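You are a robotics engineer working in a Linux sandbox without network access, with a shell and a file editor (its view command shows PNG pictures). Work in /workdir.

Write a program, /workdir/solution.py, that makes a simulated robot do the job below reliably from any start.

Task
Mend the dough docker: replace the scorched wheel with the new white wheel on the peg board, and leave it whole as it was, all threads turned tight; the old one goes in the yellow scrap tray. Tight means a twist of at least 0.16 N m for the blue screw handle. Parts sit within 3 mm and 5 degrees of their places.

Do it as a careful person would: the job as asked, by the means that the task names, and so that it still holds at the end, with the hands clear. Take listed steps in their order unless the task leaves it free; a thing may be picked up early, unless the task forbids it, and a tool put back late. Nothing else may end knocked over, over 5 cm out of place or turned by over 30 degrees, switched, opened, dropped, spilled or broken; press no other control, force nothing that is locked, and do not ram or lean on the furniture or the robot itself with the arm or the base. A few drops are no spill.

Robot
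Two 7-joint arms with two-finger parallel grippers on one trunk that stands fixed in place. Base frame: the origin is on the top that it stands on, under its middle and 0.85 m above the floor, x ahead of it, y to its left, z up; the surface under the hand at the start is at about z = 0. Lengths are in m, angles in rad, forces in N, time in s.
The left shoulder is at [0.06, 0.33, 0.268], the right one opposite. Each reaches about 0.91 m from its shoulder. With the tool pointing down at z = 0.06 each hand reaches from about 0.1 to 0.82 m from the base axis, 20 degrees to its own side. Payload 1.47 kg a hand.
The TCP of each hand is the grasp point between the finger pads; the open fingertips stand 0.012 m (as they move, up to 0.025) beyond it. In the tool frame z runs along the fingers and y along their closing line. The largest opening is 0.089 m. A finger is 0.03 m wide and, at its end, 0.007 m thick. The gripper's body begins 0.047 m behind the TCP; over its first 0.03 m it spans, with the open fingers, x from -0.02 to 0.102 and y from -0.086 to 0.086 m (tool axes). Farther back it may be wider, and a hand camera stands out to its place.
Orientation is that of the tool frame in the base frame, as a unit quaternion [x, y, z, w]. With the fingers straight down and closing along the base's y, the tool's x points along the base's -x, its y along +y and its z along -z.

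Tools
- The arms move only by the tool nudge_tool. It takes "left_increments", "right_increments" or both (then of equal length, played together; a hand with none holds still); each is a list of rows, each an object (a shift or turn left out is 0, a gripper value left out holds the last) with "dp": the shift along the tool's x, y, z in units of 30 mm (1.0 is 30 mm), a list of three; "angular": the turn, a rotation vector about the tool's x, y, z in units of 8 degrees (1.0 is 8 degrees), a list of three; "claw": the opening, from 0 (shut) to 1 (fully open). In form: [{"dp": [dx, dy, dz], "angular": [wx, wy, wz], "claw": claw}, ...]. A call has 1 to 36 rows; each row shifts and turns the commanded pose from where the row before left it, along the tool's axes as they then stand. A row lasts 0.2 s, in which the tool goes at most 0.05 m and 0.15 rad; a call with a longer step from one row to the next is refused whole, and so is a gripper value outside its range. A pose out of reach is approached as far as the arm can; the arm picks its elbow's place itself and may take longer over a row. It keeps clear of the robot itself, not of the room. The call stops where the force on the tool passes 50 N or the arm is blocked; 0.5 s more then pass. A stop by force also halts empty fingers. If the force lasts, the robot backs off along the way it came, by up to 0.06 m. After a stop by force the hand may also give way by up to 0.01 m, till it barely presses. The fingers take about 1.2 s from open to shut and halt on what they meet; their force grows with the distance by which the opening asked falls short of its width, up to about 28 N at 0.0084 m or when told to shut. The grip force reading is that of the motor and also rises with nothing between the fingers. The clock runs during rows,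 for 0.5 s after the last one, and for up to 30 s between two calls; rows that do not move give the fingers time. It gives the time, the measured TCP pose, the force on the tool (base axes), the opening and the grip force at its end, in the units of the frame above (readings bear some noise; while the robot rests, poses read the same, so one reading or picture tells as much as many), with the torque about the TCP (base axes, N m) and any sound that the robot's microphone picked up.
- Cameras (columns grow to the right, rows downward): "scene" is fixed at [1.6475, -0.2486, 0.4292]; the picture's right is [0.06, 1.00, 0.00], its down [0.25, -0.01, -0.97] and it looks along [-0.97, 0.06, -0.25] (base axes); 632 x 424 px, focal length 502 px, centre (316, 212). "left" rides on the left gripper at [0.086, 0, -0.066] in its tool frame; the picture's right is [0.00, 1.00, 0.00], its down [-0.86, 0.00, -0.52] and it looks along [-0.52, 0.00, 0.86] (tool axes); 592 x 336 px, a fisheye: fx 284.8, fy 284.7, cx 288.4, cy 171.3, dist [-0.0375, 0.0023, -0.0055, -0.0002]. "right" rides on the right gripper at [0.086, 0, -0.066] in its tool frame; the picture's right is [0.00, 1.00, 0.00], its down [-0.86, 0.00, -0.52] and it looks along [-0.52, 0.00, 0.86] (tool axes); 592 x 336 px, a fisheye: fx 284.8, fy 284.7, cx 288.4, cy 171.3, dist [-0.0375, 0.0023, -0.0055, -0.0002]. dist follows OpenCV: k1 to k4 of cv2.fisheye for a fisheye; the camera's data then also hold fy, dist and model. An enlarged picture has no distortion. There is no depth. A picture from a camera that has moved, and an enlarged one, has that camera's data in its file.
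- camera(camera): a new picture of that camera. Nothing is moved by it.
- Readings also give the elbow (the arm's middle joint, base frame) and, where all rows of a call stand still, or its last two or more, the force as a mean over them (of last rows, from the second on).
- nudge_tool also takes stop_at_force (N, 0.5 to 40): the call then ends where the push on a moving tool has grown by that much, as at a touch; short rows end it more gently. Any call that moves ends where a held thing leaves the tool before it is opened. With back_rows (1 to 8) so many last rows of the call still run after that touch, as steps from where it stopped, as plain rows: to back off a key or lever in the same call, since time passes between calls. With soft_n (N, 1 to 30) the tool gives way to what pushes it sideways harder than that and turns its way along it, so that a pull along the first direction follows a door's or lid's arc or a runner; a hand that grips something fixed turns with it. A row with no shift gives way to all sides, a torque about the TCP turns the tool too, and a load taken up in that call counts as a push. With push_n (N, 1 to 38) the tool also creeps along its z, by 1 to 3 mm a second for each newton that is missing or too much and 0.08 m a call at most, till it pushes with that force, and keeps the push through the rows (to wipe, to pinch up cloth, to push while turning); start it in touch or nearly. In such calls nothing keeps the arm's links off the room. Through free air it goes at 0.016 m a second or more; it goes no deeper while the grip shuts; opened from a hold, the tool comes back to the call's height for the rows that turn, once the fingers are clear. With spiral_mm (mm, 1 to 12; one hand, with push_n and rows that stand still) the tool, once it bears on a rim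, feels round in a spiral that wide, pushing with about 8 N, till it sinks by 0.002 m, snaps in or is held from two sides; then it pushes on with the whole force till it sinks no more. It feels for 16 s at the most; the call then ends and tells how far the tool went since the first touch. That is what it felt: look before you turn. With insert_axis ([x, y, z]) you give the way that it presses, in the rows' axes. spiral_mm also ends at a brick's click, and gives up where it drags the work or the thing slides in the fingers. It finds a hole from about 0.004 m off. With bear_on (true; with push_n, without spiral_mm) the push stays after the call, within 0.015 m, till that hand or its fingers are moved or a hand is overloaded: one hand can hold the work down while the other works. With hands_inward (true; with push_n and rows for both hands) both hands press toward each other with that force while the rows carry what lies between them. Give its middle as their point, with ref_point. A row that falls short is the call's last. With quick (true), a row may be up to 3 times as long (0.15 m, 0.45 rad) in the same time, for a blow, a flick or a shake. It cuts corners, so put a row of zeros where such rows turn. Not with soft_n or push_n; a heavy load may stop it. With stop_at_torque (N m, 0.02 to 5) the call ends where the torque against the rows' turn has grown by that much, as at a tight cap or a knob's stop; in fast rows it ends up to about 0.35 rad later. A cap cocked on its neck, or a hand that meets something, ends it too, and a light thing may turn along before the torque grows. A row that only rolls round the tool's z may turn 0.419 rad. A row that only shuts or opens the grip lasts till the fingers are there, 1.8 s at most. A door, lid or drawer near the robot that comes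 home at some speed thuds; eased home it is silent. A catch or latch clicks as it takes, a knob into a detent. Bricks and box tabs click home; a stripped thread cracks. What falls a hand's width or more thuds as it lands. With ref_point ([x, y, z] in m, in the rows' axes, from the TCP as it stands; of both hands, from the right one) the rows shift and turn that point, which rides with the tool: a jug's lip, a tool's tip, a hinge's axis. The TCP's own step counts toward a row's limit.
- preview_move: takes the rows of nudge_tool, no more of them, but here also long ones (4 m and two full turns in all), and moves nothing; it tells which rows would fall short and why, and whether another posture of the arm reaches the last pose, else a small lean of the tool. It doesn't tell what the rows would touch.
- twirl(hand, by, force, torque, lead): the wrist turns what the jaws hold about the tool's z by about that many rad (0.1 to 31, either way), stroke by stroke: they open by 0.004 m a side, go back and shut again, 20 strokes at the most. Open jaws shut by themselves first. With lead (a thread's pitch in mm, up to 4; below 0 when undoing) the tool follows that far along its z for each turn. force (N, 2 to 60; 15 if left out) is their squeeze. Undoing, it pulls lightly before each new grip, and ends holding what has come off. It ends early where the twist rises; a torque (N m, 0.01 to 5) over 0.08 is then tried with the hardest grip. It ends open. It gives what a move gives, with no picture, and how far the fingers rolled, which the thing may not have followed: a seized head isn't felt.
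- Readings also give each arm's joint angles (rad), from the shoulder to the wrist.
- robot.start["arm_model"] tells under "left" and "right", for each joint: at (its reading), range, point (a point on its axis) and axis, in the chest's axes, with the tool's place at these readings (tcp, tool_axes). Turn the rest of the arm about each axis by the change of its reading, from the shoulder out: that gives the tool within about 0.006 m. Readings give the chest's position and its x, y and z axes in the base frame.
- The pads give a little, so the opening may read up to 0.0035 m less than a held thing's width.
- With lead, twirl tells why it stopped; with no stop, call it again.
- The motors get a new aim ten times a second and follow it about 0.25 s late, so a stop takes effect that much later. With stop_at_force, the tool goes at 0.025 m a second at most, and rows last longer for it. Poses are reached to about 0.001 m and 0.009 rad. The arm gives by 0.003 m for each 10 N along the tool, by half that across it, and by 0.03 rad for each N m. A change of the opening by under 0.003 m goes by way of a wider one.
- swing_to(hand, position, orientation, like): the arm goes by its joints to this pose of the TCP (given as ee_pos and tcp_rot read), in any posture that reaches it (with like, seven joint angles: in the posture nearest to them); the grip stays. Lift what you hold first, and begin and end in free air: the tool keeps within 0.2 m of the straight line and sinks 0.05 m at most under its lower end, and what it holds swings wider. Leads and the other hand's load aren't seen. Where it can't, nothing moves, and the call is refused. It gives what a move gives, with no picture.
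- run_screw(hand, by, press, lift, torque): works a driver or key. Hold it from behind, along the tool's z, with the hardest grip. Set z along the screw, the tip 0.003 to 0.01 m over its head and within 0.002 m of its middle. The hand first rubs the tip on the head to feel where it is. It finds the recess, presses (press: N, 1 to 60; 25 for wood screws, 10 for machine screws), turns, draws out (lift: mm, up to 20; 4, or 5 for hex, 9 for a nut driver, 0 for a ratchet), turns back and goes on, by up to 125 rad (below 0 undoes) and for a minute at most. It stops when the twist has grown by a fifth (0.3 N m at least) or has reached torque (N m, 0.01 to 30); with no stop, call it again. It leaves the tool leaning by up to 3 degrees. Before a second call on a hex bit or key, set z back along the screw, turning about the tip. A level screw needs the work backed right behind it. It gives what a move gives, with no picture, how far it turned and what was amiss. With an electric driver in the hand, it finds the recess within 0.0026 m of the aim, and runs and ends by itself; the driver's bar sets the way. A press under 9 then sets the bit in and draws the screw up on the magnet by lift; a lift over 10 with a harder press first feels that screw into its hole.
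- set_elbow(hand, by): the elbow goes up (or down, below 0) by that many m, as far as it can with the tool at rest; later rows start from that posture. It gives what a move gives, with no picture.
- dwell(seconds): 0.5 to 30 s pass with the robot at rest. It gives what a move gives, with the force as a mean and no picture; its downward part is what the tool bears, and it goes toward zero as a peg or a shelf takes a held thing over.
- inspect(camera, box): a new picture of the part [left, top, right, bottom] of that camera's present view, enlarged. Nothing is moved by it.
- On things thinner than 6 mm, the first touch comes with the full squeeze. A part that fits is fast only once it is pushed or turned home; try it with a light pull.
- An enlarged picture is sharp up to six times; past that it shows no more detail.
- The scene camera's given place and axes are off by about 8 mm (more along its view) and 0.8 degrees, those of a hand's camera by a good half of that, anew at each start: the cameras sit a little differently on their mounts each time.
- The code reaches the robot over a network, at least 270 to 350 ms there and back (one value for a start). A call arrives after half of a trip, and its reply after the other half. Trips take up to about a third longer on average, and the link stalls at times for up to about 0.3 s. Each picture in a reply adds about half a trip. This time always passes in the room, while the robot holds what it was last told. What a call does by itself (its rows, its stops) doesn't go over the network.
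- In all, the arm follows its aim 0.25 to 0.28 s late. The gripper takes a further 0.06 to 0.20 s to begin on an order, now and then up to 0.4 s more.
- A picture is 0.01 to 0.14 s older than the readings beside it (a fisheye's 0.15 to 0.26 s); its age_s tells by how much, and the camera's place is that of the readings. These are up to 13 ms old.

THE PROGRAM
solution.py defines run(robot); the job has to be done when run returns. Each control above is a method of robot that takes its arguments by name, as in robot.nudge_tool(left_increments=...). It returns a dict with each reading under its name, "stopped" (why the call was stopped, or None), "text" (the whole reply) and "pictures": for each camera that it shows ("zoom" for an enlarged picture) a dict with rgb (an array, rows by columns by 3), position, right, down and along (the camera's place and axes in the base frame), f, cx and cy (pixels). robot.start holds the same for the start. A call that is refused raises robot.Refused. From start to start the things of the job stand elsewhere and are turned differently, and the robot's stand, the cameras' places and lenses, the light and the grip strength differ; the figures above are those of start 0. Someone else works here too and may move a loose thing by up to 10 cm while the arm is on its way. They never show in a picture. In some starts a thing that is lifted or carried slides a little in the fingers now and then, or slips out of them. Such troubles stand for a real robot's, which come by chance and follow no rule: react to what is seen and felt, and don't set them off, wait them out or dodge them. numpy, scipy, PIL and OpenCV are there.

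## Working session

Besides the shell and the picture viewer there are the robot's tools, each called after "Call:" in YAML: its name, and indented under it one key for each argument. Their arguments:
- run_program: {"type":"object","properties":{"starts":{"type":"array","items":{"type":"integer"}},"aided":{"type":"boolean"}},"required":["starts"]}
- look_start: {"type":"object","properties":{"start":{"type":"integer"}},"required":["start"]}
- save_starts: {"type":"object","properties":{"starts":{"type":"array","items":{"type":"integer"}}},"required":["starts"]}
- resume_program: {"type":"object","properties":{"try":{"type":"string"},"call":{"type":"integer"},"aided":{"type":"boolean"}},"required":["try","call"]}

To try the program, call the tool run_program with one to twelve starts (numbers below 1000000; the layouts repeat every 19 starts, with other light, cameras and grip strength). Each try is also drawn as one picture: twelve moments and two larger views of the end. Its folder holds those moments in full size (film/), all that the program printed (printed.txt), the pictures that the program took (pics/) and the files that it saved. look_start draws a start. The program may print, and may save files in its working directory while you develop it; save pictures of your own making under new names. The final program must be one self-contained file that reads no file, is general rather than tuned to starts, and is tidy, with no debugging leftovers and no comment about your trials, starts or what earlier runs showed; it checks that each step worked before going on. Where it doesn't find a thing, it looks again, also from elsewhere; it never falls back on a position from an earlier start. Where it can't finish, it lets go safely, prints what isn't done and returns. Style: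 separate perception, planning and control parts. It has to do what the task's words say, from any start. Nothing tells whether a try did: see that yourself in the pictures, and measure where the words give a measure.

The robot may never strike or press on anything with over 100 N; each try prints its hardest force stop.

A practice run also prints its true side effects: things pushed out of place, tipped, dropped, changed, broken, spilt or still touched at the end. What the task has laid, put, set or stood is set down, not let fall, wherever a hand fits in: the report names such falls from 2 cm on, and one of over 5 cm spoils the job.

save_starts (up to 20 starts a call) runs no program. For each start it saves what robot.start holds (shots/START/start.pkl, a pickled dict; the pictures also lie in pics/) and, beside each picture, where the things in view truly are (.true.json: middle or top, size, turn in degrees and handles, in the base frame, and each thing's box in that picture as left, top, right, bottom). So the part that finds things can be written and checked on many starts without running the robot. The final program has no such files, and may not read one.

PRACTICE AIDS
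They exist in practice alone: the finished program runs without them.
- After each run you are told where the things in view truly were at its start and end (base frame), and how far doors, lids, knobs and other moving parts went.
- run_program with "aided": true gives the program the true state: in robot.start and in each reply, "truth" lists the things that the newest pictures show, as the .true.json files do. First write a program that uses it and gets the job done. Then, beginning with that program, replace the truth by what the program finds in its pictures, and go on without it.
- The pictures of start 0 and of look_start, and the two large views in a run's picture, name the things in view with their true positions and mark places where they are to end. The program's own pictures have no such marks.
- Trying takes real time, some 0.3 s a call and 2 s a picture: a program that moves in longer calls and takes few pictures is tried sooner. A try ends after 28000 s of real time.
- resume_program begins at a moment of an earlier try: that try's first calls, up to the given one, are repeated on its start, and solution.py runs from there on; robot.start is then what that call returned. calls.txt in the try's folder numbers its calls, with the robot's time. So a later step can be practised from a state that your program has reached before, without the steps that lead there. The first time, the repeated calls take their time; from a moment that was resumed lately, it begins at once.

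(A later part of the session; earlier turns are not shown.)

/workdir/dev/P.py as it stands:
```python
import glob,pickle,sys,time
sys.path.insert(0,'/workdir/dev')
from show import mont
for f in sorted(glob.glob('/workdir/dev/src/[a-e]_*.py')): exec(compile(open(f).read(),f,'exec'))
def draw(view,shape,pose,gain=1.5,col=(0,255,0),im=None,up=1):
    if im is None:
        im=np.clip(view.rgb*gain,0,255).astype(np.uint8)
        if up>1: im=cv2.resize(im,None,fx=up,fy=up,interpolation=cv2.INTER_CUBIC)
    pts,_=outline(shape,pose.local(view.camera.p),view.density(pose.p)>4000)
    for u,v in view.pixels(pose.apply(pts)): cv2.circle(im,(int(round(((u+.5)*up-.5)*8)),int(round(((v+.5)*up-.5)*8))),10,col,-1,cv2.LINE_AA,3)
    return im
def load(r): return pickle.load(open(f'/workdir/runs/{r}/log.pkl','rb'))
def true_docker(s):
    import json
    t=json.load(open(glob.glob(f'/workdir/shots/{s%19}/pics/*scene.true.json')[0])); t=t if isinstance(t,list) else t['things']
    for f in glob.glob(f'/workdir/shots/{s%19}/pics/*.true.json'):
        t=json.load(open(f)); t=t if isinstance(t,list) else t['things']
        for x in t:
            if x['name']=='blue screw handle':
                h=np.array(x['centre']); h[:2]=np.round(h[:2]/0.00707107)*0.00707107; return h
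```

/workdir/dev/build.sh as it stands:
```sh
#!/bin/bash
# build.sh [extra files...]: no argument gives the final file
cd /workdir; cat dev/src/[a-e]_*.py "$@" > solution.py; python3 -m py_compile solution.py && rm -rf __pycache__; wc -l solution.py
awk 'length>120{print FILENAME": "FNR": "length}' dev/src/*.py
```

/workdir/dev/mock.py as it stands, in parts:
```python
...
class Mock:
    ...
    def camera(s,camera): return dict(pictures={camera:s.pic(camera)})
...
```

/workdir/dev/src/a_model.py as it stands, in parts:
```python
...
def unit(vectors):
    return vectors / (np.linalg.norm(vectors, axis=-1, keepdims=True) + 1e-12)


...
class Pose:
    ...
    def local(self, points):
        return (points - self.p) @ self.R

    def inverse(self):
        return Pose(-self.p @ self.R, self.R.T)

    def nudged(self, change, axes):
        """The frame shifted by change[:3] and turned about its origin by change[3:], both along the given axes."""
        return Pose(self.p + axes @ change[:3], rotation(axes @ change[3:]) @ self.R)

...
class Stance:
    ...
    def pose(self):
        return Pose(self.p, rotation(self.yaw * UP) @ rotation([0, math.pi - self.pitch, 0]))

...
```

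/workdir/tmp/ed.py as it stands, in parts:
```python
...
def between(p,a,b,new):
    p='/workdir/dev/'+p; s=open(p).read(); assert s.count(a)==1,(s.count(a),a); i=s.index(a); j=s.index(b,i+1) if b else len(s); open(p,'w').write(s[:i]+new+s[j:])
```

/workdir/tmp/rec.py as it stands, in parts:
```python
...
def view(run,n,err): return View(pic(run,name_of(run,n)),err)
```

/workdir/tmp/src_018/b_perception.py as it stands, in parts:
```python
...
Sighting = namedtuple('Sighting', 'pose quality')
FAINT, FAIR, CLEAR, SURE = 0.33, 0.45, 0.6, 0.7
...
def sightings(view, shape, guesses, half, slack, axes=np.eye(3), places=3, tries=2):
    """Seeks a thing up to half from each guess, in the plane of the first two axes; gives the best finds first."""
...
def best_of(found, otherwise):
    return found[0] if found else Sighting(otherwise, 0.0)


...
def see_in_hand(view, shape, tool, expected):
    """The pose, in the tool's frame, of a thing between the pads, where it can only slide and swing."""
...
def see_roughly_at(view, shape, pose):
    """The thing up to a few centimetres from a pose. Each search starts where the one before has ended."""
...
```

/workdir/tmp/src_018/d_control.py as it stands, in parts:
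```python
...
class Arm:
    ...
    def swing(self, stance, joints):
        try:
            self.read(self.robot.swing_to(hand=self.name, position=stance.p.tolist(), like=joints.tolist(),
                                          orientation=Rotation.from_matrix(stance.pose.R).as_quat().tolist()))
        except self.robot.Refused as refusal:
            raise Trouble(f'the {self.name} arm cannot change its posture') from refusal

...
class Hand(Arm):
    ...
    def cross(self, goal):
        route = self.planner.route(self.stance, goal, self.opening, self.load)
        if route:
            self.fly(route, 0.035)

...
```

```bash
cd /workdir/tmp; cat > e.py <<'EOF'
from ed import *
between('src/b_perception.py', 'def see_in_hand(', 'def see_roughly_at(', '''def see_in_hand(view, shape, tool, expected):
    """The pose, in the tool's frame, of a thing between the pads, where it can only slide and swing."""
    def round_about(pose, slide, swing):
        guesses = [pose.nudged(np.array([0, 0, d, 0, k * 0.003 / shape.reach, 0]), axes)
                   for d in np.arange(-slide, slide + 0.001, 0.003) for k in np.arange(-swing, swing + 0.1, 0.5)]
        slack = [0.003, 0.001, 0.003, 0.02, 0.05, 0.02]
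        return best_of(sightings(view, shape, guesses, slide, slack, axes, places=1, tries=6), pose)

    sight = unit(expected.p - tool.local(view.camera.p))
    axes = tool.R @ np.column_stack([np.cross([0, 1, 0], sight), [0, 1, 0], sight])
    best = round_about(tool @ expected, 0.003, 0)
    if best.quality < CLEAR:
        best = max(best, round_about(tool @ expected, 0.012, 4), key=lambda sighting: sighting.quality)
    if best.quality < CLEAR:
        best = max(best, round_about(best.pose, 0.006, 1), key=lambda sighting: sighting.quality)
    return Sighting(tool.inverse() @ best.pose, best.quality)


''')
EOF
python3 e.py; cd ..; dev/build.sh; cd tmp; head -30 rec.py; timeout 500 python3 t45.py 2>&1 | tail -50
```

```text
1937 solution.py
from geo import *
import os
SH={s.name:s for s in (HANDLE,COLLAR,SPACER,WHEEL,SCORCHED,TRAY)}
def recs(run,name,n=None):
    return [(m,a,t) for nm,m,a,t in pickle.load(open(f'/workdir/runs/{run}/rec.pkl','rb')) if nm==name and (n is None or m==n)]
def view(run,n,err): return View(pic(run,name_of(run,n)),err)
11 27 97 collar was 0.82 | q 0.82 e 1.2 t0 0.3s | q 0.82 e 1.2 t0 0.1s | q 0.82 e 1.2 t0 0.2s 0
11 27 295 handle was 0.86 | q 0.86 e 2.0 t1 0.3s | q 0.86 e 2.0 t1 0.1s | q 0.86 e 2.0 t1 0.2s 0
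11 29 108 handle was 0.85 | q 0.85 e 0.7 t2 3.3s | q 0.85 e 0.7 t2 2.7s | q 0.85 e 0.7 t2 2.7s 1
11 30 103 handle was 0.78 | q 0.78 e 3.9 t4 0.3s | q 0.78 e 3.9 t4 0.1s | q 0.78 e 3.9 t4 0.2s 4
11 31 116 handle was 0.71 | q 0.84 e 0.4 t0 2.5s | q 0.71 e 1.3 t1 1.9s | q 0.84 e 0.4 t0 1.9s 1
11 32 119 handle was 0.85 | q 0.85 e 2.1 t1 0.3s | q 0.85 e 2.1 t1 0.1s | q 0.85 e 2.1 t1 0.2s 1
11 32 350 handle was 0.85 | q 0.85 e 1.8 t0 0.2s | q 0.85 e 1.8 t0 0.1s | q 0.85 e 1.8 t0 0.1s 0
11 33 59 handle was 0.82 | q 0.82 e 0.8 t1 0.2s | q 0.82 e 0.8 t1 0.1s | q 0.82 e 0.8 t1 0.1s 0
11 33 427 handle was 0.88 | q 0.88 e 4.2 t5 0.3s | q 0.88 e 4.2 t5 0.1s | q 0.88 e 4.2 t5 0.2s 176
11 33 558 handle was 0.84 | q 0.84 e 0.6 t0 0.2s | q 0.84 e 0.6 t0 0.1s | q 0.84 e 0.6 t0 0.1s 180
11 34 260 handle was 0.84 | q 0.84 e 1.7 t1 0.2s | q 0.84 e 1.7 t1 0.1s | q 0.84 e 1.7 t1 0.2s 0
11 35 129 handle was 0.72 | q 0.72 e 3.5 t4 0.3s | q 0.72 e 3.5 t4 0.1s | q 0.72 e 3.5 t4 0.1s 176
11 37 358 handle was 0.76 | q 0.76 e 2.9 t6 0.2s | q 0.76 e 2.9 t6 0.1s | q 0.76 e 2.9 t6 0.1s 173
14 41 208 spacer was 0.85 | q 0.85 [-0.  0. -3.] t1 0.3s | q 0.85 [-0.  0. -3.] t1 0.1s | q 0.85 [-0.  0. -3.] t1 0.2s None
14 49 159 scorched was 0.00 | q 0.00 [ 0.  0. -0.] t1 0.3s | q 0.00 [ 0.  0. -0.] t1 0.3s | q 0.00 [ 0.  0. -0.] t1 0.3s None
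14 49 200 scorched was 0.74 | q 0.74 [-0.  3.  0.] t1 0.3s | q 0.74 [-0.  3.  0.] t1 0.1s | q 0.74 [-0.  3.  0.] t1 0.2s None
16 46 225 collar was 0.80 | q 0.80 [-0. -1.  4.] t0 0.3s | q 0.80 [-0. -1.  4.] t0 0.1s | q 0.80 [-0. -1.  4.] t0 0.2s None
16 51 137 scorched was 0.81 | q 0.81 [-2.  1.  3.] t1 0.2s | q 0.81 [-2.  1.  3.] t1 0.1s | q 0.81 [-2.  1.  3.] t1 0.2s None
16 51 181 spacer was 0.83 | q 0.83 [-0. -0. -4.] t1 0.3s | q 0.83 [-0. -0. -4.] t1 0.1s | q 0.83 [-0. -0. -4.] t1 0.2s None
16 53 60 handle was 0.75 | q 0.76 [ 1. -1.  3.] t1 0.2s | q 0.75 [ 1. -1.  3.] t1 0.1s | q 0.76 [ 1. -1.  3.] t1 0.1s None
16 55 198 spacer was 0.82 | q 0.82 [ 0.  0. -4.] t1 0.3s | q 0.82 [ 0.  0. -4.] t1 0.1s | q 0.82 [ 0.  0. -4.] t1 0.2s None
17 65 320 handle was 0.83 | q 0.83 e 0.9 t0 0.2s | q 0.83 e 1.6 t1 0.1s | q 0.83 e 0.9 t0 0.1s 0
17 69 359 handle was 0.83 | q 0.83 e 1.4 t0 0.3s | q 0.83 e 1.4 t0 0.1s | q 0.83 e 1.4 t0 0.1s 0
17 70 182 scorched was 0.75 | q 0.75 e 1.8 t2 1.8s | q 0.75 e 1.8 t2 1.3s | q 0.75 e 1.8 t2 1.4s 2
17 70 355 handle was 0.81 | q 0.81 e 2.9 t2 0.2s | q 0.81 e 2.9 t2 0.1s | q 0.81 e 2.9 t2 0.1s 2
17 70 375 handle was 0.82 | q 0.82 e 1.2 t1 0.2s | q 0.82 e 1.2 t1 0.1s | q 0.82 e 1.2 t1 0.1s 0
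17 71 98 white wh was 0.60 | q 0.60 e 1.3 t3 0.2s | q 0.60 e 1.3 t3 0.1s | q 0.60 e 1.3 t3 0.2s 3
18 72 115 white wh was 0.40 | q 0.69 e 0.6 t9 2.4s | q 0.69 e 0.6 t9 1.5s | q 0.69 e 0.6 t9 2.0s 9
18 72 354 handle was 0.85 | q 0.85 e 1.9 t1 0.2s | q 0.85 e 1.9 t1 0.1s | q 0.85 e 1.9 t1 0.1s 0
18 78 124 spacer was 0.80 | q 0.80 e 1.2 t0 0.3s | q 0.80 e 1.2 t0 0.1s | q 0.80 e 1.2 t0 0.1s 0
18 79 187 scorched was 0.75 | q 0.75 e 0.9 t2 0.3s | q 0.75 e 0.9 t2 0.1s | q 0.75 e 0.9 t2 0.2s 178
18 79 229 spacer was 0.46 | q 0.81 e 0.4 t1 0.2s | q 0.81 e 0.4 t1 0.1s | q 0.81 e 0.4 t1 0.2s 0
18 79 245 spacer was 0.44 | q 0.82 e 0.6 t1 0.2s | q 0.82 e 0.6 t1 0.1s | q 0.82 e 0.6 t1 0.2s 0
18 81 111 handle was 0.85 | q 0.85 e 2.9 t3 0.2s | q 0.85 e 2.9 t3 0.1s | q 0.85 e 2.9 t3 0.1s 4
18 81 248 scorched was 0.57 | q 0.57 e 0.4 t1 2.0s | q 0.57 e 0.4 t1 1.4s | q 0.57 e 0.4 t1 1.7s 0
18 82 190 scorched was 0.30 | q 0.35 e 4.7 t6 2.0s | q 0.35 e 2.7 t9 1.4s | q 0.35 e 4.7 t6 1.8s 169
18 82 266 white wh was 0.56 | q 0.71 e 1.0 t6 2.2s | q 0.68 e 0.2 t6 1.5s | q 0.71 e 1.0 t6 2.0s 6
18 82 274 white wh was 0.75 | q 0.75 e 1.2 t6 0.3s | q 0.75 e 1.2 t6 0.1s | q 0.75 e 1.2 t6 0.2s 7
18 82 336 handle was 0.82 | q 0.82 e 0.7 t0 0.2s | q 0.82 e 0.7 t0 0.1s | q 0.82 e 0.7 t0 0.2s 0
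```

```bash
cd /workdir; cat dev/wrap.py; cat dev/lg.sh tmp/f.sh
```

```text
# ---- development logging only ----
import sys, time, traceback, pickle
_out = None
_truth = []
_n = [0]
_rec = []
def _log(*a): print(*a, file=_out)
def _r(v, k=4): return ' '.join(f'{x:.{k}f}' for x in np.ravel(v))
_NAMES = {'handle': 'blue screw handle', 'collar': 'steel collar', 'spacer': 'red spacer', 'scrap tray': 'yellow scrap tray'}
def _vs(shape, pose):
    c = [t for t in _truth if t['name'] == _NAMES.get(shape.name, shape.name) and 'centre' in t]
    if not c: return ''
    t = min(c, key=lambda t: np.linalg.norm(t['centre'] - pose.p))
    return f"err {_r((pose.p - t['centre']) * 1e3, 1)} yaw {wrap(pose.yaw - t['yaw'] * DEG, shape.period or TURN) / DEG:.0f} ttilt {t.get('tilt')}"
def _show(shape, s, frame=None):
    p = frame @ s.pose if frame else s.pose
    return f'{shape.name} q {s.quality:.2f} p {_r(s.pose.p)} tilt {p.tilt / DEG:.1f} yaw {p.yaw / DEG:.0f} {_vs(shape, p)}'
class _Robot:
    def __init__(s, robot):
        s._r = robot; s.start = robot.start; s.Refused = robot.Refused; s.t0 = time.time(); s.clock = 0
        _truth[:] = robot.start.get('truth') or []
    def __getattr__(s, name):
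        def call(**k):
            t = time.time()
            try: r = getattr(s._r, name)(**k)
            except s.Refused as e:
                _log('REFUSED', name, e); raise
            _n[0] += 1
            if r.get('truth'): _truth[:] = r['truth']
            if name in ('camera', 'inspect'):
                _log(f'[{_n[0]}] {name} {k}'); return r
            a = k.get('hand') or ('left' if 'left_increments' in k else 'right')
            rows = k.get(a + '_increments', [])
            st = Stance.of(Pose(r[a + '_ee_pos'], Rotation.from_quat(r[a + '_tcp_rot']).as_matrix()))
            fn = [f.name for f in traceback.extract_stack()[-6:-1] if f.name not in ('play', 'call', 'inner', '<lambda>', '_nudge')]
            extra = [l[:150] for l in r['text'].split('\n') if not l.startswith(('left_', 'right_', 'chest', 'clock', 'stopped')) and 'joints allow' not in l and 'truth' not in l[:8]]
            _log(f"[{_n[0]}] {time.time() - s.t0:.0f}/{r['clock']:.0f} {a[0]} {'.'.join(fn[-2:])} n{len(rows)} p {_r(st.p)} y{st.yaw / DEG:.0f} p{st.pitch / DEG:.0f} w {r[a + '_gripper_width']:.4f} f {_r(r.get(a + '_mean force', r[a + '_contact_force']), 1)} tz {r[a + '_torque'][2]:.2f} q {_r(r[a + '_joint angles'], 1)}",
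                 'STOP ' + r['stopped'].split(':')[0][11:17] + r['stopped'].split(':')[-1][:28] if r['stopped'] else '', extra or '')
            return r
        return call
def _patch(name, report, when=None):
    f = globals()[name]
    def inner(*a, **k):
        if when and not when(*a, **k): return f(*a, **k)
        t = time.process_time(); r = f(*a, **k)
        _log(f'    {name} {time.process_time() - t:.1f}s', report(r, *a, **k))
        _rec.append((name, _n[0], [x.error if isinstance(x, View) else None if isinstance(x, list) else (x.p, x.R) if isinstance(x, Pose) else x.name if isinstance(x, Shape) else (x.name, x.pose.p, x.pose.R, x.loose) if isinstance(x, Part) else x for x in a], list(_truth)))
        if len(_rec) % 10 == 0: pickle.dump(_rec, open('rec.pkl', 'wb'))
        return r
    globals()[name] = inner
_patch('see_again', lambda r, v, part, *a: _show(part.shape, r))
_patch('see_in_hand', lambda r, v, sh, tool, exp: _show(sh, r, tool) + f' slid {_r((r.pose.p - exp.p) * 1e3, 1)}')
_patch('see_on_spindle', lambda r, v, sh, *a: _show(sh, r))
_patch('see_dropped', lambda r, v, sh, *a: [_show(sh, x) for x in r[:4]])
_patch('see_upright', lambda r, v, sh, p, half, *a: [_show(sh, x) for x in r[:2]] if half > 0.05 else '')
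_patch('calibrated', lambda r, v, sh, *a: _show(sh, r[0]) + f' cam {_r(r[1][:3] * 1e3, 1)} {_r(r[1][3:] / DEG, 2)}')
_patch('spikes_present', lambda r, v, sh, pose: [round(pose.yaw / DEG + 30 * k) % 360 for k in r])
_patch('shows_hole', lambda r, *a: r)
_patch('sightings', lambda r, v, sh, *a, **k: [_show(sh, x) for x in r[:1]], lambda v, sh, *a, **k: sh is TRAY)
_patch('see_any_way', lambda r, v, sh, *a: _show(sh, r))
_patch('is_bare_round', lambda r, *a: r)
def _method(cls, name):
    f = getattr(cls, name)
    def inner(self, *a, **k):
        _log(f'== {name}', *[x.name for x in a if hasattr(x, 'name')])
        return f(self, *a, **k)
    setattr(cls, name, inner)
for _m in 'survey examine move park put_in_tray put_on_spindle recover search let_go calibrate make_room'.split(): _method(Job, _m)
for _m in 'take unscrew screw tighten stretch drag'.split(): _method(Hand, _m)
_print = print
def print(*a, file=None):
    _print(*a, file=_out)
    if file is None: _print(*a)
_run = run
def run(robot):
    global _out
    _out = open('log.txt', 'w', buffering=1)
    r = _Robot(robot)
    try: _run(r)
    except Exception: print(traceback.format_exc(limit=-4))
    pickle.dump(_rec, open('rec.pkl', 'wb'))
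    print(f'{_n[0]} calls, {time.time() - r.t0:.0f} s')
#!/bin/bash
# lg.sh RUN FROM TO : compact log between two call numbers
awk -v a=$2 -v b=$3 '/^\[[0-9]+\]/{n=substr($1,2)+0} n>=a&&n<=b' /workdir/runs/$1/log.txt | grep -v -E '^\[[0-9]+\] (inspect|camera)|see_upright [0-9.]+s $' | awk '/see_on_spindle/{h=$0;next} /see_again/{h=""} h!=""{print h;h=""} {print}' | sed -E -e 's/ q( -?[0-9]\.[0-9]){7}//; s/^\[([0-9]+)\] [0-9]+\/[0-9]+/\1/; s/ [0-9.]+s / /; s/ ttilt 0//; s/ tilt 0.0//; s/row [0-9]+ +the force on the tool chang/F/; s/0\.([0-9]{4})/.\1/g; s/ p-?0 / /; s/^ +/ /' | cut -c1-${4:-170}
#!/bin/bash
sed -n "$2,$3p" /workdir/runs/$1/log.txt | grep -v -E '^\[[0-9]+\] (inspect|camera)|see_upright' | sed -E -e 's/ q( -?[0-9]\.[0-9]){7}//; s/^\[([0-9]+)\] [0-9]+\/[0-9]+/\1/; s/ [0-9.]+s / /; s/ ttilt 0//; s/ tilt 0.0//; s/row [0-9]+ +the force on the tool chang/F/; s/0\.([0-9]{4})/.\1/g; s/ p-?0 / /; s/^ +/ /; s/scorched wheel/sw/g; s/\[.stops so far[^]]*\]//' | cut -c1-${4:-130}
```

```bash
cd /workdir/dev; (OMP_NUM_THREADS=1 timeout 560 python3 mock.py 0 10 0 > ../tmp/m1.txt 2>&1 &) ; OMP_NUM_THREADS=1 timeout 560 python3 mock.py 10 19 0 > ../tmp/m2.txt 2>&1; sleep 20; tail -n 12 ../tmp/m1.txt ../tmp/m2.txt | cut -c1-200
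```

```text
==> ../tmp/m1.txt <==

==> ../tmp/m2.txt <==
10 10 sim 527 calls 201 pics 50 swings 11 short 0.01 cpu 42 [] ['The docker is mended.']
11 11 sim 523 calls 201 pics 50 swings 11 short 0.00 cpu 27 [] ['The docker is mended.']
12 12 sim 528 calls 201 pics 50 swings 11 short 0.00 cpu 43 [] ['The docker is mended.']
13 13 sim 526 calls 201 pics 50 swings 11 short 0.00 cpu 34 [] ['The docker is mended.']
14 14 sim 527 calls 201 pics 50 swings 11 short 0.01 cpu 47 [] ['The docker is mended.']
15 15 sim 521 calls 201 pics 50 swings 11 short 0.00 cpu 35 [] ['The docker is mended.']
16 16 sim 523 calls 201 pics 50 swings 11 short 0.00 cpu 34 [] ['The docker is mended.']
17 17 sim 527 calls 201 pics 50 swings 11 short 0.00 cpu 41 [] ['The docker is mended.']
18 18 sim 521 calls 201 pics 50 swings 11 short 0.00 cpu 30 [] ['The docker is mended.']
```

```bash
cd /workdir; cat tmp/m1.txt | cut -c1-150; cp -r dev/src tmp/src_019; dev/build.sh dev/wrap.py; grep -c inject solution.py
```

```text
2021 solution.py
0
```

Call:
run_program:
  starts: [84,85,86,87,88,89,90,91,92,93,94,95]

```text
start 84: the program ran to its end; ended at 693 s after 289 calls; force stops 0; side effects: none; picture: runs/019_start84/film.png
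truly, at the start (base frame, m): white wheel middle [0.608, 0.057, 0.105], turned 135.0 degrees; red spacer middle [0.608, 0.057, 0.118], turned 135.0 degrees; white wheel middle [0.608, 0.057, 0.131], turned 135.0 degrees; red spacer middle [0.608, 0.057, 0.144], turned 135.0 degrees; white wheel middle [0.608, 0.057, 0.157], turned 135.0 degrees; red spacer middle [0.608, 0.057, 0.169], turned 135.0 degrees; white wheel middle [0.432, 0.032, 0.027], turned 134.0 degrees; red spacer middle [0.608, 0.057, 0.195], turned 135.0 degrees; white wheel middle [0.608, 0.057, 0.208], turned 135.0 degrees; steel collar middle [0.608, 0.057, 0.221], turned 135.0 degrees; blue screw handle middle [0.608, 0.057, 0.267], turned 135.0 degrees; scorched wheel middle [0.608, 0.057, 0.182], turned 135.0 degrees; docker scrap top [0.742, -0.092, 0.004], turned 135.0 degrees
truly, at the end (base frame, m): white wheel middle [0.608, 0.056, 0.105], turned 133.0 degrees; red spacer middle [0.608, 0.056, 0.118], turned 133.0 degrees; white wheel middle [0.608, 0.056, 0.131], turned 133.0 degrees; red spacer middle [0.608, 0.056, 0.144], turned 133.0 degrees; white wheel middle [0.608, 0.056, 0.157], turned 133.0 degrees; red spacer middle [0.608, 0.056, 0.169], turned 133.0 degrees; white wheel middle [0.608, 0.057, 0.182], turned 133.0 degrees; red spacer middle [0.608, 0.057, 0.195], turned 151.0 degrees; white wheel middle [0.608, 0.057, 0.208], turned 133.0 degrees; steel collar middle [0.608, 0.057, 0.221], turned 58.0 degrees; blue screw handle middle [0.608, 0.057, 0.267], turned 75.0 degrees; scorched wheel middle [0.74, -0.093, 0.011], turned 120.0 degrees; docker scrap top [0.742, -0.092, 0.004], turned 135.0 degrees; syrup jug middle [0.163, -0.445, 0.05], turned -25.0 degrees
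The docker is mended.
289 calls, 2720 s

start 85: the program ran to its end; ended at 737 s after 333 calls; force stops 0; side effects: none; picture: runs/019_start85/film.png
truly, at the start (base frame, m): white wheel middle [0.467, -0.014, 0.105], turned 135.0 degrees; red spacer middle [0.467, -0.014, 0.118], turned 135.0 degrees; white wheel middle [0.467, -0.014, 0.131], turned 135.0 degrees; red spacer middle [0.467, -0.014, 0.144], turned 135.0 degrees; white wheel middle [0.467, -0.014, 0.157], turned 135.0 degrees; red spacer middle [0.467, -0.014, 0.169], turned 135.0 degrees; white wheel middle [0.317, 0.159, 0.027], turned 162.0 degrees; red spacer middle [0.467, -0.014, 0.195], turned 135.0 degrees; white wheel middle [0.467, -0.014, 0.208], turned 135.0 degrees; steel collar middle [0.467, -0.014, 0.221], turned 135.0 degrees; blue screw handle middle [0.467, -0.014, 0.267], turned 135.0 degrees; scorched wheel middle [0.467, -0.014, 0.182], turned 135.0 degrees; docker scrap top [0.601, -0.163, 0.004], turned 135.0 degrees; docker spindle middle [0.467, -0.014, 0.128], turned 135.0 degrees; pastry brush middle [0.269, -0.226, 0.005], turned 147.0 degrees
truly, at the end (base frame, m): white wheel middle [0.467, -0.014, 0.105], turned 132.0 degrees; red spacer middle [0.467, -0.014, 0.118], turned 132.0 degrees; white wheel middle [0.467, -0.014, 0.131], turned 132.0 degrees; red spacer middle [0.467, -0.014, 0.144], turned 132.0 degrees; white wheel middle [0.467, -0.014, 0.157], turned 132.0 degrees; red spacer middle [0.467, -0.014, 0.169], turned 132.0 degrees; white wheel middle [0.467, -0.014, 0.182], turned 162.0 degrees; red spacer middle [0.467, -0.015, 0.195], turned 102.0 degrees; white wheel middle [0.467, -0.014, 0.208], turned 133.0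 degrees; steel collar middle [0.467, -0.014, 0.221], turned 132.0 degrees; blue screw handle middle [0.467, -0.014, 0.267], turned 75.0 degrees; scorched wheel middle [0.595, -0.158, 0.011], turned 120.0 degrees; docker scrap top [0.601, -0.163, 0.004], turned 135.0 degrees; pastry brush middle [0.269, -0.226, 0.005], turned 147.0 degrees
Trying again: the handle has met something on its way down.
The docker is mended.
333 calls, 2981 s

start 86: the program ran to its end; ended at 757 s after 317 calls; force stops 0; side effects: none; picture: runs/019_start86/film.png
truly, at the start (base frame, m): white wheel middle [0.608, 0.057, 0.105], turned 135.0 degrees; red spacer middle [0.608, 0.057, 0.118], turned 135.0 degrees; white wheel middle [0.608, 0.057, 0.131], turned 135.0 degrees; red spacer middle [0.608, 0.057, 0.144], turned 135.0 degrees; white wheel middle [0.608, 0.057, 0.157], turned 135.0 degrees; red spacer middle [0.608, 0.057, 0.169], turned 135.0 degrees; white wheel middle [0.442, 0.152, 0.027], turned 160.0 degrees; red spacer middle [0.608, 0.057, 0.195], turned 135.0 degrees; white wheel middle [0.608, 0.057, 0.208], turned 135.0 degrees; steel collar middle [0.608, 0.057, 0.221], turned 135.0 degrees; blue screw handle middle [0.608, 0.057, 0.267], turned 135.0 degrees; scorched wheel middle [0.608, 0.057, 0.182], turned 135.0 degrees; docker scrap top [0.742, -0.092, 0.004], turned 135.0 degrees
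truly, at the end (base frame, m): white wheel middle [0.608, 0.057, 0.105], turned 132.0 degrees; red spacer middle [0.608, 0.057, 0.118], turned 132.0 degrees; white wheel middle [0.608, 0.057, 0.131], turned 132.0 degrees; red spacer middle [0.608, 0.057, 0.144], turned 132.0 degrees; white wheel middle [0.608, 0.057, 0.157], turned 132.0 degrees; red spacer middle [0.608, 0.057, 0.169], turned 132.0 degrees; white wheel middle [0.608, 0.057, 0.182], turned 162.0 degrees; red spacer middle [0.608, 0.057, 0.195], turned 87.0 degrees; white wheel middle [0.608, 0.057, 0.208], turned 162.0 degrees; steel collar middle [0.608, 0.057, 0.221], turned 118.0 degrees; blue screw handle middle [0.608, 0.057, 0.267], turned 75.0 degrees; scorched wheel middle [0.736, -0.094, 0.011], turned 121.0 degrees; docker scrap top [0.741, -0.093, 0.004], turned 136.0 degrees; syrup jug middle [0.163, -0.445, 0.05], turned -25.0 degrees
Trying again: the white wheel is not where it was.
The docker is mended.
317 calls, 2846 s

start 87: the program ran to its end; ended at 760 s after 327 calls; force stops 0; side effects: none; picture: runs/019_start87/film.png
truly, at the start (base frame, m): white wheel middle [0.431, -0.05, 0.105], turned 135.0 degrees; red spacer middle [0.431, -0.05, 0.118], turned 135.0 degrees; white wheel middle [0.431, -0.05, 0.131], turned 135.0 degrees; red spacer middle [0.431, -0.05, 0.144], turned 135.0 degrees; white wheel middle [0.431, -0.05, 0.157], turned 135.0 degrees; red spacer middle [0.431, -0.05, 0.169], turned 135.0 degrees; white wheel middle [0.295, 0.005, 0.027], turned 107.0 degrees; red spacer middle [0.431, -0.05, 0.195], turned 135.0 degrees; white wheel middle [0.431, -0.05, 0.208], turned 135.0 degrees; steel collar middle [0.431,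 -0.05, 0.221], turned 135.0 degrees; blue screw handle middle [0.431, -0.05, 0.267], turned 135.0 degrees; scorched wheel middle [0.431, -0.05, 0.182], turned 135.0 degrees; docker scrap top [0.566, -0.198, 0.004], turned 135.0 degrees; docker spindle middle [0.431, -0.05, 0.128], turned 135.0 degrees
truly, at the end (base frame, m): white wheel middle [0.431, -0.05, 0.105], turned 132.0 degrees; red spacer middle [0.431, -0.05, 0.118], turned 132.0 degrees; white wheel middle [0.431, -0.05, 0.131], turned 132.0 degrees; red spacer middle [0.431, -0.05, 0.144], turned 132.0 degrees; white wheel middle [0.431, -0.05, 0.157], turned 132.0 degrees; red spacer middle [0.431, -0.05, 0.169], turned 132.0 degrees; white wheel middle [0.432, -0.049, 0.182], turned 102.0 degrees; red spacer middle [0.431, -0.049, 0.195], turned 117.0 degrees; white wheel middle [0.432, -0.049, 0.208], turned 132.0 degrees; steel collar middle [0.432, -0.049, 0.221], turned 149.0 degrees; blue screw handle middle [0.431, -0.05, 0.267], turned 77.0 degrees; scorched wheel middle [0.562, -0.196, 0.011], turned 120.0 degrees; docker scrap top [0.566, -0.198, 0.004], turned 135.0 degrees; pastry brush middle [0.233, -0.262, 0.005], turned 147.0 degrees
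The docker is mended.
327 calls, 3007 s

start 88: the program ran to its end; ended at 811 s after 339 calls; force stops 0; side effects: none; picture: runs/019_start88/film.png
truly, at the start (base frame, m): white wheel middle [0.608, 0.057, 0.105], turned 135.0 degrees; white wheel middle [0.608, 0.057, 0.131], turned 135.0 degrees; red spacer middle [0.608, 0.057, 0.144], turned 135.0 degrees; white wheel middle [0.608, 0.057, 0.157], turned 135.0 degrees; red spacer middle [0.608, 0.057, 0.169], turned 135.0 degrees; white wheel middle [0.437, 0.087, 0.027], turned 138.0 degrees; red spacer middle [0.608, 0.057, 0.195], turned 135.0 degrees; white wheel middle [0.608, 0.057, 0.208], turned 135.0 degrees; steel collar middle [0.608, 0.057, 0.221], turned 135.0 degrees; blue screw handle middle [0.608, 0.057, 0.267], turned 135.0 degrees; scorched wheel middle [0.608, 0.057, 0.182], turned 135.0 degrees; docker scrap top [0.742, -0.092, 0.004], turned 135.0 degrees
truly, at the end (base frame, m): white wheel middle [0.608, 0.057, 0.105], turned 132.0 degrees; red spacer middle [0.608, 0.057, 0.118], turned 132.0 degrees; white wheel middle [0.608, 0.057, 0.131], turned 132.0 degrees; red spacer middle [0.608, 0.057, 0.144], turned 132.0 degrees; white wheel middle [0.608, 0.057, 0.157], turned 132.0 degrees; white wheel middle [0.608, 0.057, 0.182], turned 132.0 degrees; red spacer middle [0.608, 0.057, 0.195], turned 144.0 degrees; white wheel middle [0.607, 0.057, 0.208], turned 133.0 degrees; steel collar middle [0.607, 0.057, 0.221], turned 131.0 degrees; blue screw handle middle [0.608, 0.057, 0.267], turned 75.0 degrees; scorched wheel middle [0.742, -0.094, 0.011], turned 117.0 degrees; docker scrap top [0.742, -0.092, 0.004], turned 135.0 degrees; syrup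 jug middle [0.163, -0.445, 0.05], turned -25.0 degrees
Trying again: the collar slipped out of the left hand.
Trying again: the collar is not where it was.
The docker is mended.
339 calls, 2967 s

start 89: the program ran to its end; ended at 720 s after 308 calls; force stops 0; side effects: none; picture: runs/019_start89/film.png
truly, at the start (base frame, m): white wheel middle [0.537, -0.014, 0.105], turned 135.0 degrees; red spacer middle [0.537, -0.014, 0.118], turned 135.0 degrees; white wheel middle [0.537, -0.014, 0.131], turned 135.0 degrees; red spacer middle [0.537, -0.014, 0.144], turned 135.0 degrees; white wheel middle [0.537, -0.014, 0.157], turned 135.0 degrees; red spacer middle [0.537, -0.014, 0.169], turned 135.0 degrees; white wheel middle [0.366, 0.027, 0.027], turned 152.0 degrees; red spacer middle [0.537, -0.014, 0.195], turned 135.0 degrees; white wheel middle [0.537, -0.014, 0.208], turned 135.0 degrees; steel collar middle [0.537, -0.014, 0.221], turned 135.0 degrees; blue screw handle middle [0.537, -0.014, 0.267], turned 135.0 degrees; scorched wheel middle [0.537, -0.014, 0.182], turned 135.0 degrees; docker scrap top [0.672, -0.163, 0.004], turned 135.0 degrees; docker spindle middle [0.537, -0.014, 0.128], turned 135.0 degrees; pastry brush middle [0.339, -0.226, 0.005], turned 147.0 degrees; peg board middle [0.366, 0.027, 0.015], turned 152.0 degrees
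truly, at the end (base frame, m): white wheel middle [0.537, -0.014, 0.105], turned 132.0 degrees; red spacer middle [0.537, -0.014, 0.118], turned 132.0 degrees; white wheel middle [0.537, -0.014, 0.131], turned 132.0 degrees; red spacer middle [0.537, -0.014, 0.144], turned 132.0 degrees; white wheel middle [0.537, -0.014, 0.157], turned 132.0 degrees; red spacer middle [0.537, -0.014, 0.169], turned 132.0 degrees; white wheel middle [0.537, -0.014, 0.182], turned 162.0 degrees; red spacer middle [0.538, -0.014, 0.195], turned 131.0 degrees; white wheel middle [0.538, -0.014, 0.208], turned 132.0 degrees; steel collar middle [0.537, -0.013, 0.221], turned 132.0 degrees; blue screw handle middle [0.537, -0.014, 0.267], turned 74.0 degrees; scorched wheel middle [0.668, -0.165, 0.011], turned 119.0 degrees; docker scrap top [0.67, -0.164, 0.004], turned 135.0 degrees
Trying again: the spacer is not where it was.
Trying again: the fingers met something on their way to the spacer.
The docker is mended.
308 calls, 2833 s

start 90: the program ran to its end; ended at 795 s after 351 calls; force stops 0; side effects: none; picture: runs/019_start90/film.png
truly, at the start (base frame, m): white wheel middle [0.608, 0.057, 0.105], turned 135.0 degrees; red spacer middle [0.608, 0.057, 0.118], turned 135.0 degrees; white wheel middle [0.608, 0.057, 0.131], turned 135.0 degrees; red spacer middle [0.608, 0.057, 0.144], turned 135.0 degrees; white wheel middle [0.608, 0.057, 0.157], turned 135.0 degrees; red spacer middle [0.608, 0.057, 0.169], turned 135.0 degrees; white wheel middle [0.401, 0.076, 0.027], turned 96.0 degrees; red spacer middle [0.608, 0.057, 0.195], turned 135.0 degrees; white wheel middle [0.608, 0.057, 0.208], turned 135.0 degrees; steel collar middle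 [0.608, 0.057, 0.221], turned 135.0 degrees; blue screw handle middle [0.608, 0.057, 0.267], turned 135.0 degrees; scorched wheel middle [0.608, 0.057, 0.182], turned 135.0 degrees; docker scrap top [0.742, -0.092, 0.004], turned 135.0 degrees
truly, at the end (base frame, m): white wheel middle [0.608, 0.056, 0.105], turned 133.0 degrees; red spacer middle [0.608, 0.056, 0.118], turned 133.0 degrees; white wheel middle [0.608, 0.056, 0.131], turned 133.0 degrees; red spacer middle [0.608, 0.056, 0.144], turned 133.0 degrees; white wheel middle [0.608, 0.056, 0.157], turned 133.0 degrees; red spacer middle [0.608, 0.056, 0.169], turned 133.0 degrees; white wheel middle [0.608, 0.056, 0.182], turned 103.0 degrees; red spacer middle [0.608, 0.056, 0.195], turned 147.0 degrees; white wheel middle [0.608, 0.056, 0.208], turned 134.0 degrees; steel collar middle [0.608, 0.056, 0.221], turned 133.0 degrees; blue screw handle middle [0.608, 0.057, 0.267], turned 79.0 degrees; scorched wheel middle [0.74, -0.092, 0.011], turned 119.0 degrees; docker scrap top [0.742, -0.092, 0.004], turned 135.0 degrees; syrup jug middle [0.163, -0.445, 0.05], turned -25.0 degrees
Trying again: the handle has met something on its way down.
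The docker is mended.
351 calls, 2893 s

start 91: the program ran to its end; ended at 812 s after 352 calls; force stops 0; side effects: none; picture: runs/019_start91/film.png
truly, at the start (base frame, m): white wheel middle [0.396, -0.014, 0.105], turned 135.0 degrees; red spacer middle [0.396, -0.014, 0.118], turned 135.0 degrees; white wheel middle [0.396, -0.014, 0.131], turned 135.0 degrees; red spacer middle [0.396, -0.014, 0.144], turned 135.0 degrees; white wheel middle [0.396, -0.014, 0.157], turned 135.0 degrees; red spacer middle [0.396, -0.014, 0.169], turned 135.0 degrees; white wheel middle [0.167, 0.083, 0.027], turned 119.0 degrees; red spacer middle [0.396, -0.014, 0.195], turned 135.0 degrees; white wheel middle [0.396, -0.014, 0.208], turned 135.0 degrees; steel collar middle [0.396, -0.014, 0.221], turned 135.0 degrees; blue screw handle middle [0.396, -0.014, 0.267], turned 135.0 degrees; scorched wheel middle [0.396, -0.014, 0.182], turned 135.0 degrees; docker scrap top [0.53, -0.163, 0.004], turned 135.0 degrees; docker spindle middle [0.396, -0.014, 0.128], turned 135.0 degrees
truly, at the end (base frame, m): white wheel middle [0.396, -0.014, 0.105], turned 132.0 degrees; red spacer middle [0.396, -0.014, 0.118], turned 132.0 degrees; white wheel middle [0.396, -0.014, 0.131], turned 132.0 degrees; red spacer middle [0.396, -0.014, 0.144], turned 132.0 degrees; white wheel middle [0.396, -0.014, 0.157], turned 132.0 degrees; red spacer middle [0.396, -0.014, 0.169], turned 132.0 degrees; white wheel middle [0.395, -0.014, 0.182], turned 131.0 degrees; red spacer middle [0.396, -0.015, 0.195], turned 38.0 degrees; white wheel middle [0.396, -0.015, 0.208], turned 131.0 degrees; steel collar middle [0.396, -0.015, 0.221], turned 118.0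 degrees; blue screw handle middle [0.396, -0.014, 0.267], turned -45.0 degrees; scorched wheel middle [0.531, -0.161, 0.011], turned 119.0 degrees; docker scrap top [0.53, -0.163, 0.004], turned 135.0 degrees; tapered steel bowl middle [0.396, -0.481, 0.031], turned 135.0 degrees; pastry brush middle [0.198, -0.226, 0.005], turned 147.0 degrees
Trying again: the spacer is not where it was.
Trying again: the spacer has met something on its way down.
The docker is mended.
352 calls, 3003 s

start 92: the program ran to its end; ended at 664 s after 287 calls; force stops 0; side effects: none; picture: runs/019_start92/film.png
truly, at the start (base frame, m): white wheel middle [0.502, -0.05, 0.105], turned 135.0 degrees; red spacer middle [0.502, -0.05, 0.118], turned 135.0 degrees; white wheel middle [0.502, -0.05, 0.131], turned 135.0 degrees; red spacer middle [0.502, -0.05, 0.144], turned 135.0 degrees; white wheel middle [0.502, -0.05, 0.157], turned 135.0 degrees; red spacer middle [0.502, -0.05, 0.169], turned 135.0 degrees; white wheel middle [0.335, 0.11, 0.027], turned 152.0 degrees; red spacer middle [0.502, -0.05, 0.195], turned 135.0 degrees; white wheel middle [0.502, -0.05, 0.208], turned 135.0 degrees; steel collar middle [0.502, -0.05, 0.221], turned 135.0 degrees; blue screw handle middle [0.502, -0.05, 0.267], turned 135.0 degrees; scorched wheel middle [0.502, -0.05, 0.182], turned 135.0 degrees; docker scrap top [0.636, -0.198, 0.004], turned 135.0 degrees
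truly, at the end (base frame, m): white wheel middle [0.502, -0.05, 0.105], turned 132.0 degrees; red spacer middle [0.502, -0.05, 0.118], turned 132.0 degrees; white wheel middle [0.502, -0.05, 0.131], turned 132.0 degrees; red spacer middle [0.502, -0.05, 0.144], turned 132.0 degrees; white wheel middle [0.502, -0.05, 0.157], turned 132.0 degrees; red spacer middle [0.502, -0.05, 0.169], turned 132.0 degrees; white wheel middle [0.503, -0.049, 0.182], turned 132.0 degrees; red spacer middle [0.503, -0.049, 0.195], turned 132.0 degrees; white wheel middle [0.503, -0.05, 0.208], turned 134.0 degrees; steel collar middle [0.503, -0.049, 0.221], turned 133.0 degrees; blue screw handle middle [0.502, -0.05, 0.267], turned -42.0 degrees; scorched wheel middle [0.635, -0.198, 0.011], turned 120.0 degrees; docker scrap top [0.636, -0.198, 0.004], turned 135.0 degrees; pastry brush middle [0.304, -0.262, 0.005], turned 147.0 degrees
The docker is mended.
287 calls, 2684 s

start 93: the program ran to its end; ended at 776 s after 335 calls; force stops 0; side effects: none; picture: runs/019_start93/film.png
truly, at the start (base frame, m): white wheel middle [0.608, 0.057, 0.105], turned 135.0 degrees; white wheel middle [0.608, 0.057, 0.131], turned 135.0 degrees; white wheel middle [0.608, 0.057, 0.157], turned 135.0 degrees; white wheel middle [0.447, 0.042, 0.027], turned 150.0 degrees; white wheel middle [0.608, 0.057, 0.208], turned 135.0 degrees; steel collar middle [0.608, 0.057, 0.221], turned 135.0 degrees; blue screw handle middle [0.608, 0.057, 0.267], turned 135.0 degrees; scorched wheel middle [0.608, 0.057, 0.182], turned 135.0 degrees; docker scrap top [0.742, -0.092, 0.004], turned 135.0 degrees
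truly, at the end (base frame, m): white wheel middle [0.608, 0.057, 0.105], turned 132.0 degrees; red spacer middle [0.608, 0.057, 0.118], turned 132.0 degrees; white wheel middle [0.608, 0.057, 0.131], turned 132.0 degrees; red spacer middle [0.608, 0.057, 0.144], turned 132.0 degrees; white wheel middle [0.608, 0.057, 0.157], turned 132.0 degrees; white wheel middle [0.608, 0.057, 0.182], turned 162.0 degrees; white wheel middle [0.608, 0.057, 0.208], turned 102.0 degrees; steel collar middle [0.608, 0.057, 0.221], turned 114.0 degrees; blue screw handle middle [0.608, 0.057, 0.267], turned 73.0 degrees; scorched wheel middle [0.738, -0.091, 0.011], turned 116.0 degrees; docker scrap top [0.743, -0.092, 0.004], turned 135.0 degrees; syrup jug middle [0.163, -0.445, 0.05], turned -25.0 degrees
Trying again: the collar slipped out of the left hand.
The docker is mended.
335 calls, 3005 s

start 94: the program ran to its end; ended at 883 s after 366 calls; force stops 0; side effects: none; picture: runs/019_start94/film.png
truly, at the start (base frame, m): white wheel middle [0.467, -0.014, 0.105], turned 135.0 degrees; red spacer middle [0.467, -0.014, 0.118], turned 135.0 degrees; white wheel middle [0.467, -0.014, 0.131], turned 135.0 degrees; red spacer middle [0.467, -0.014, 0.144], turned 135.0 degrees; white wheel middle [0.467, -0.014, 0.157], turned 135.0 degrees; red spacer middle [0.467, -0.014, 0.169], turned 135.0 degrees; white wheel middle [0.336, 0.107, 0.027], turned 105.0 degrees; red spacer middle [0.467, -0.014, 0.195], turned 135.0 degrees; white wheel middle [0.467, -0.014, 0.208], turned 135.0 degrees; steel collar middle [0.467, -0.014, 0.221], turned 135.0 degrees; blue screw handle middle [0.467, -0.014, 0.267], turned 135.0 degrees; scorched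 wheel middle [0.467, -0.014, 0.182], turned 135.0 degrees; docker scrap top [0.601, -0.163, 0.004], turned 135.0 degrees; docker spindle middle [0.467, -0.014, 0.128], turned 135.0 degrees; peg board middle [0.336, 0.107, 0.015], turned 105.0 degrees
truly, at the end (base frame, m): white wheel middle [0.467, -0.014, 0.105], turned 132.0 degrees; red spacer middle [0.467, -0.014, 0.118], turned 132.0 degrees; white wheel middle [0.467, -0.014, 0.131], turned 132.0 degrees; red spacer middle [0.467, -0.014, 0.144], turned 132.0 degrees; white wheel middle [0.467, -0.014, 0.157], turned 132.0 degrees; red spacer middle [0.467, -0.014, 0.169], turned 132.0 degrees; white wheel middle [0.467, -0.014, 0.182], turned -48.0 degrees; red spacer middle [0.466, -0.014, 0.195], turned 131.0 degrees; white wheel middle [0.467, -0.014, 0.208], turned 132.0 degrees; steel collar middle [0.467, -0.015, 0.221], turned 101.0 degrees; blue screw handle middle [0.467, -0.014, 0.267], turned 75.0 degrees; scorched wheel middle [0.6, -0.162, 0.011], turned 120.0 degrees; docker scrap top [0.601, -0.163, 0.004], turned 135.0 degrees; pastry brush middle [0.269, -0.226, 0.005], turned 147.0 degrees
Trying again: the spacer slipped out of the left hand.
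Trying again: the white wheel slipped out of the left hand.
Trying again: the handle has met something on its way down.
The docker is mended.
366 calls, 3181 s

start 95: the program ran to its end; ended at 692 s after 296 calls; force stops 0; side effects: none; picture: runs/019_start95/film.png
truly, at the start (base frame, m): white wheel middle [0.537, -0.014, 0.105], turned 135.0 degrees; red spacer middle [0.537, -0.014, 0.118], turned 135.0 degrees; white wheel middle [0.537, -0.014, 0.131], turned 135.0 degrees; red spacer middle [0.537, -0.014, 0.144], turned 135.0 degrees; white wheel middle [0.537, -0.014, 0.157], turned 135.0 degrees; red spacer middle [0.537, -0.014, 0.169], turned 135.0 degrees; white wheel middle [0.403, 0.084, 0.027], turned 137.0 degrees; red spacer middle [0.537, -0.014, 0.195], turned 135.0 degrees; white wheel middle [0.537, -0.014, 0.208], turned 135.0 degrees; steel collar middle [0.537, -0.014, 0.221], turned 135.0 degrees; blue screw handle middle [0.537, -0.014, 0.267], turned 135.0 degrees; scorched wheel middle [0.537, -0.014, 0.182], turned 135.0 degrees; docker scrap top [0.672, -0.163, 0.004], turned 135.0 degrees
truly, at the end (base frame, m): white wheel middle [0.537, -0.014, 0.105], turned 132.0 degrees; red spacer middle [0.537, -0.014, 0.118], turned 132.0 degrees; white wheel middle [0.537, -0.014, 0.131], turned 132.0 degrees; red spacer middle [0.537, -0.014, 0.144], turned 132.0 degrees; white wheel middle [0.537, -0.014, 0.157], turned 132.0 degrees; red spacer middle [0.537, -0.014, 0.169], turned 132.0 degrees; white wheel middle [0.538, -0.015, 0.182], turned 132.0 degrees; red spacer middle [0.538, -0.015, 0.195], turned 148.0 degrees; white wheel middle [0.538, -0.015, 0.208], turned 133.0 degrees;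 steel collar middle [0.538, -0.015, 0.221], turned 118.0 degrees; blue screw handle middle [0.537, -0.014, 0.267], turned 74.0 degrees; scorched wheel middle [0.672, -0.163, 0.011], turned 120.0 degrees; docker scrap top [0.672, -0.163, 0.004], turned 135.0 degrees
The docker is mended.
296 calls, 2844 s
```

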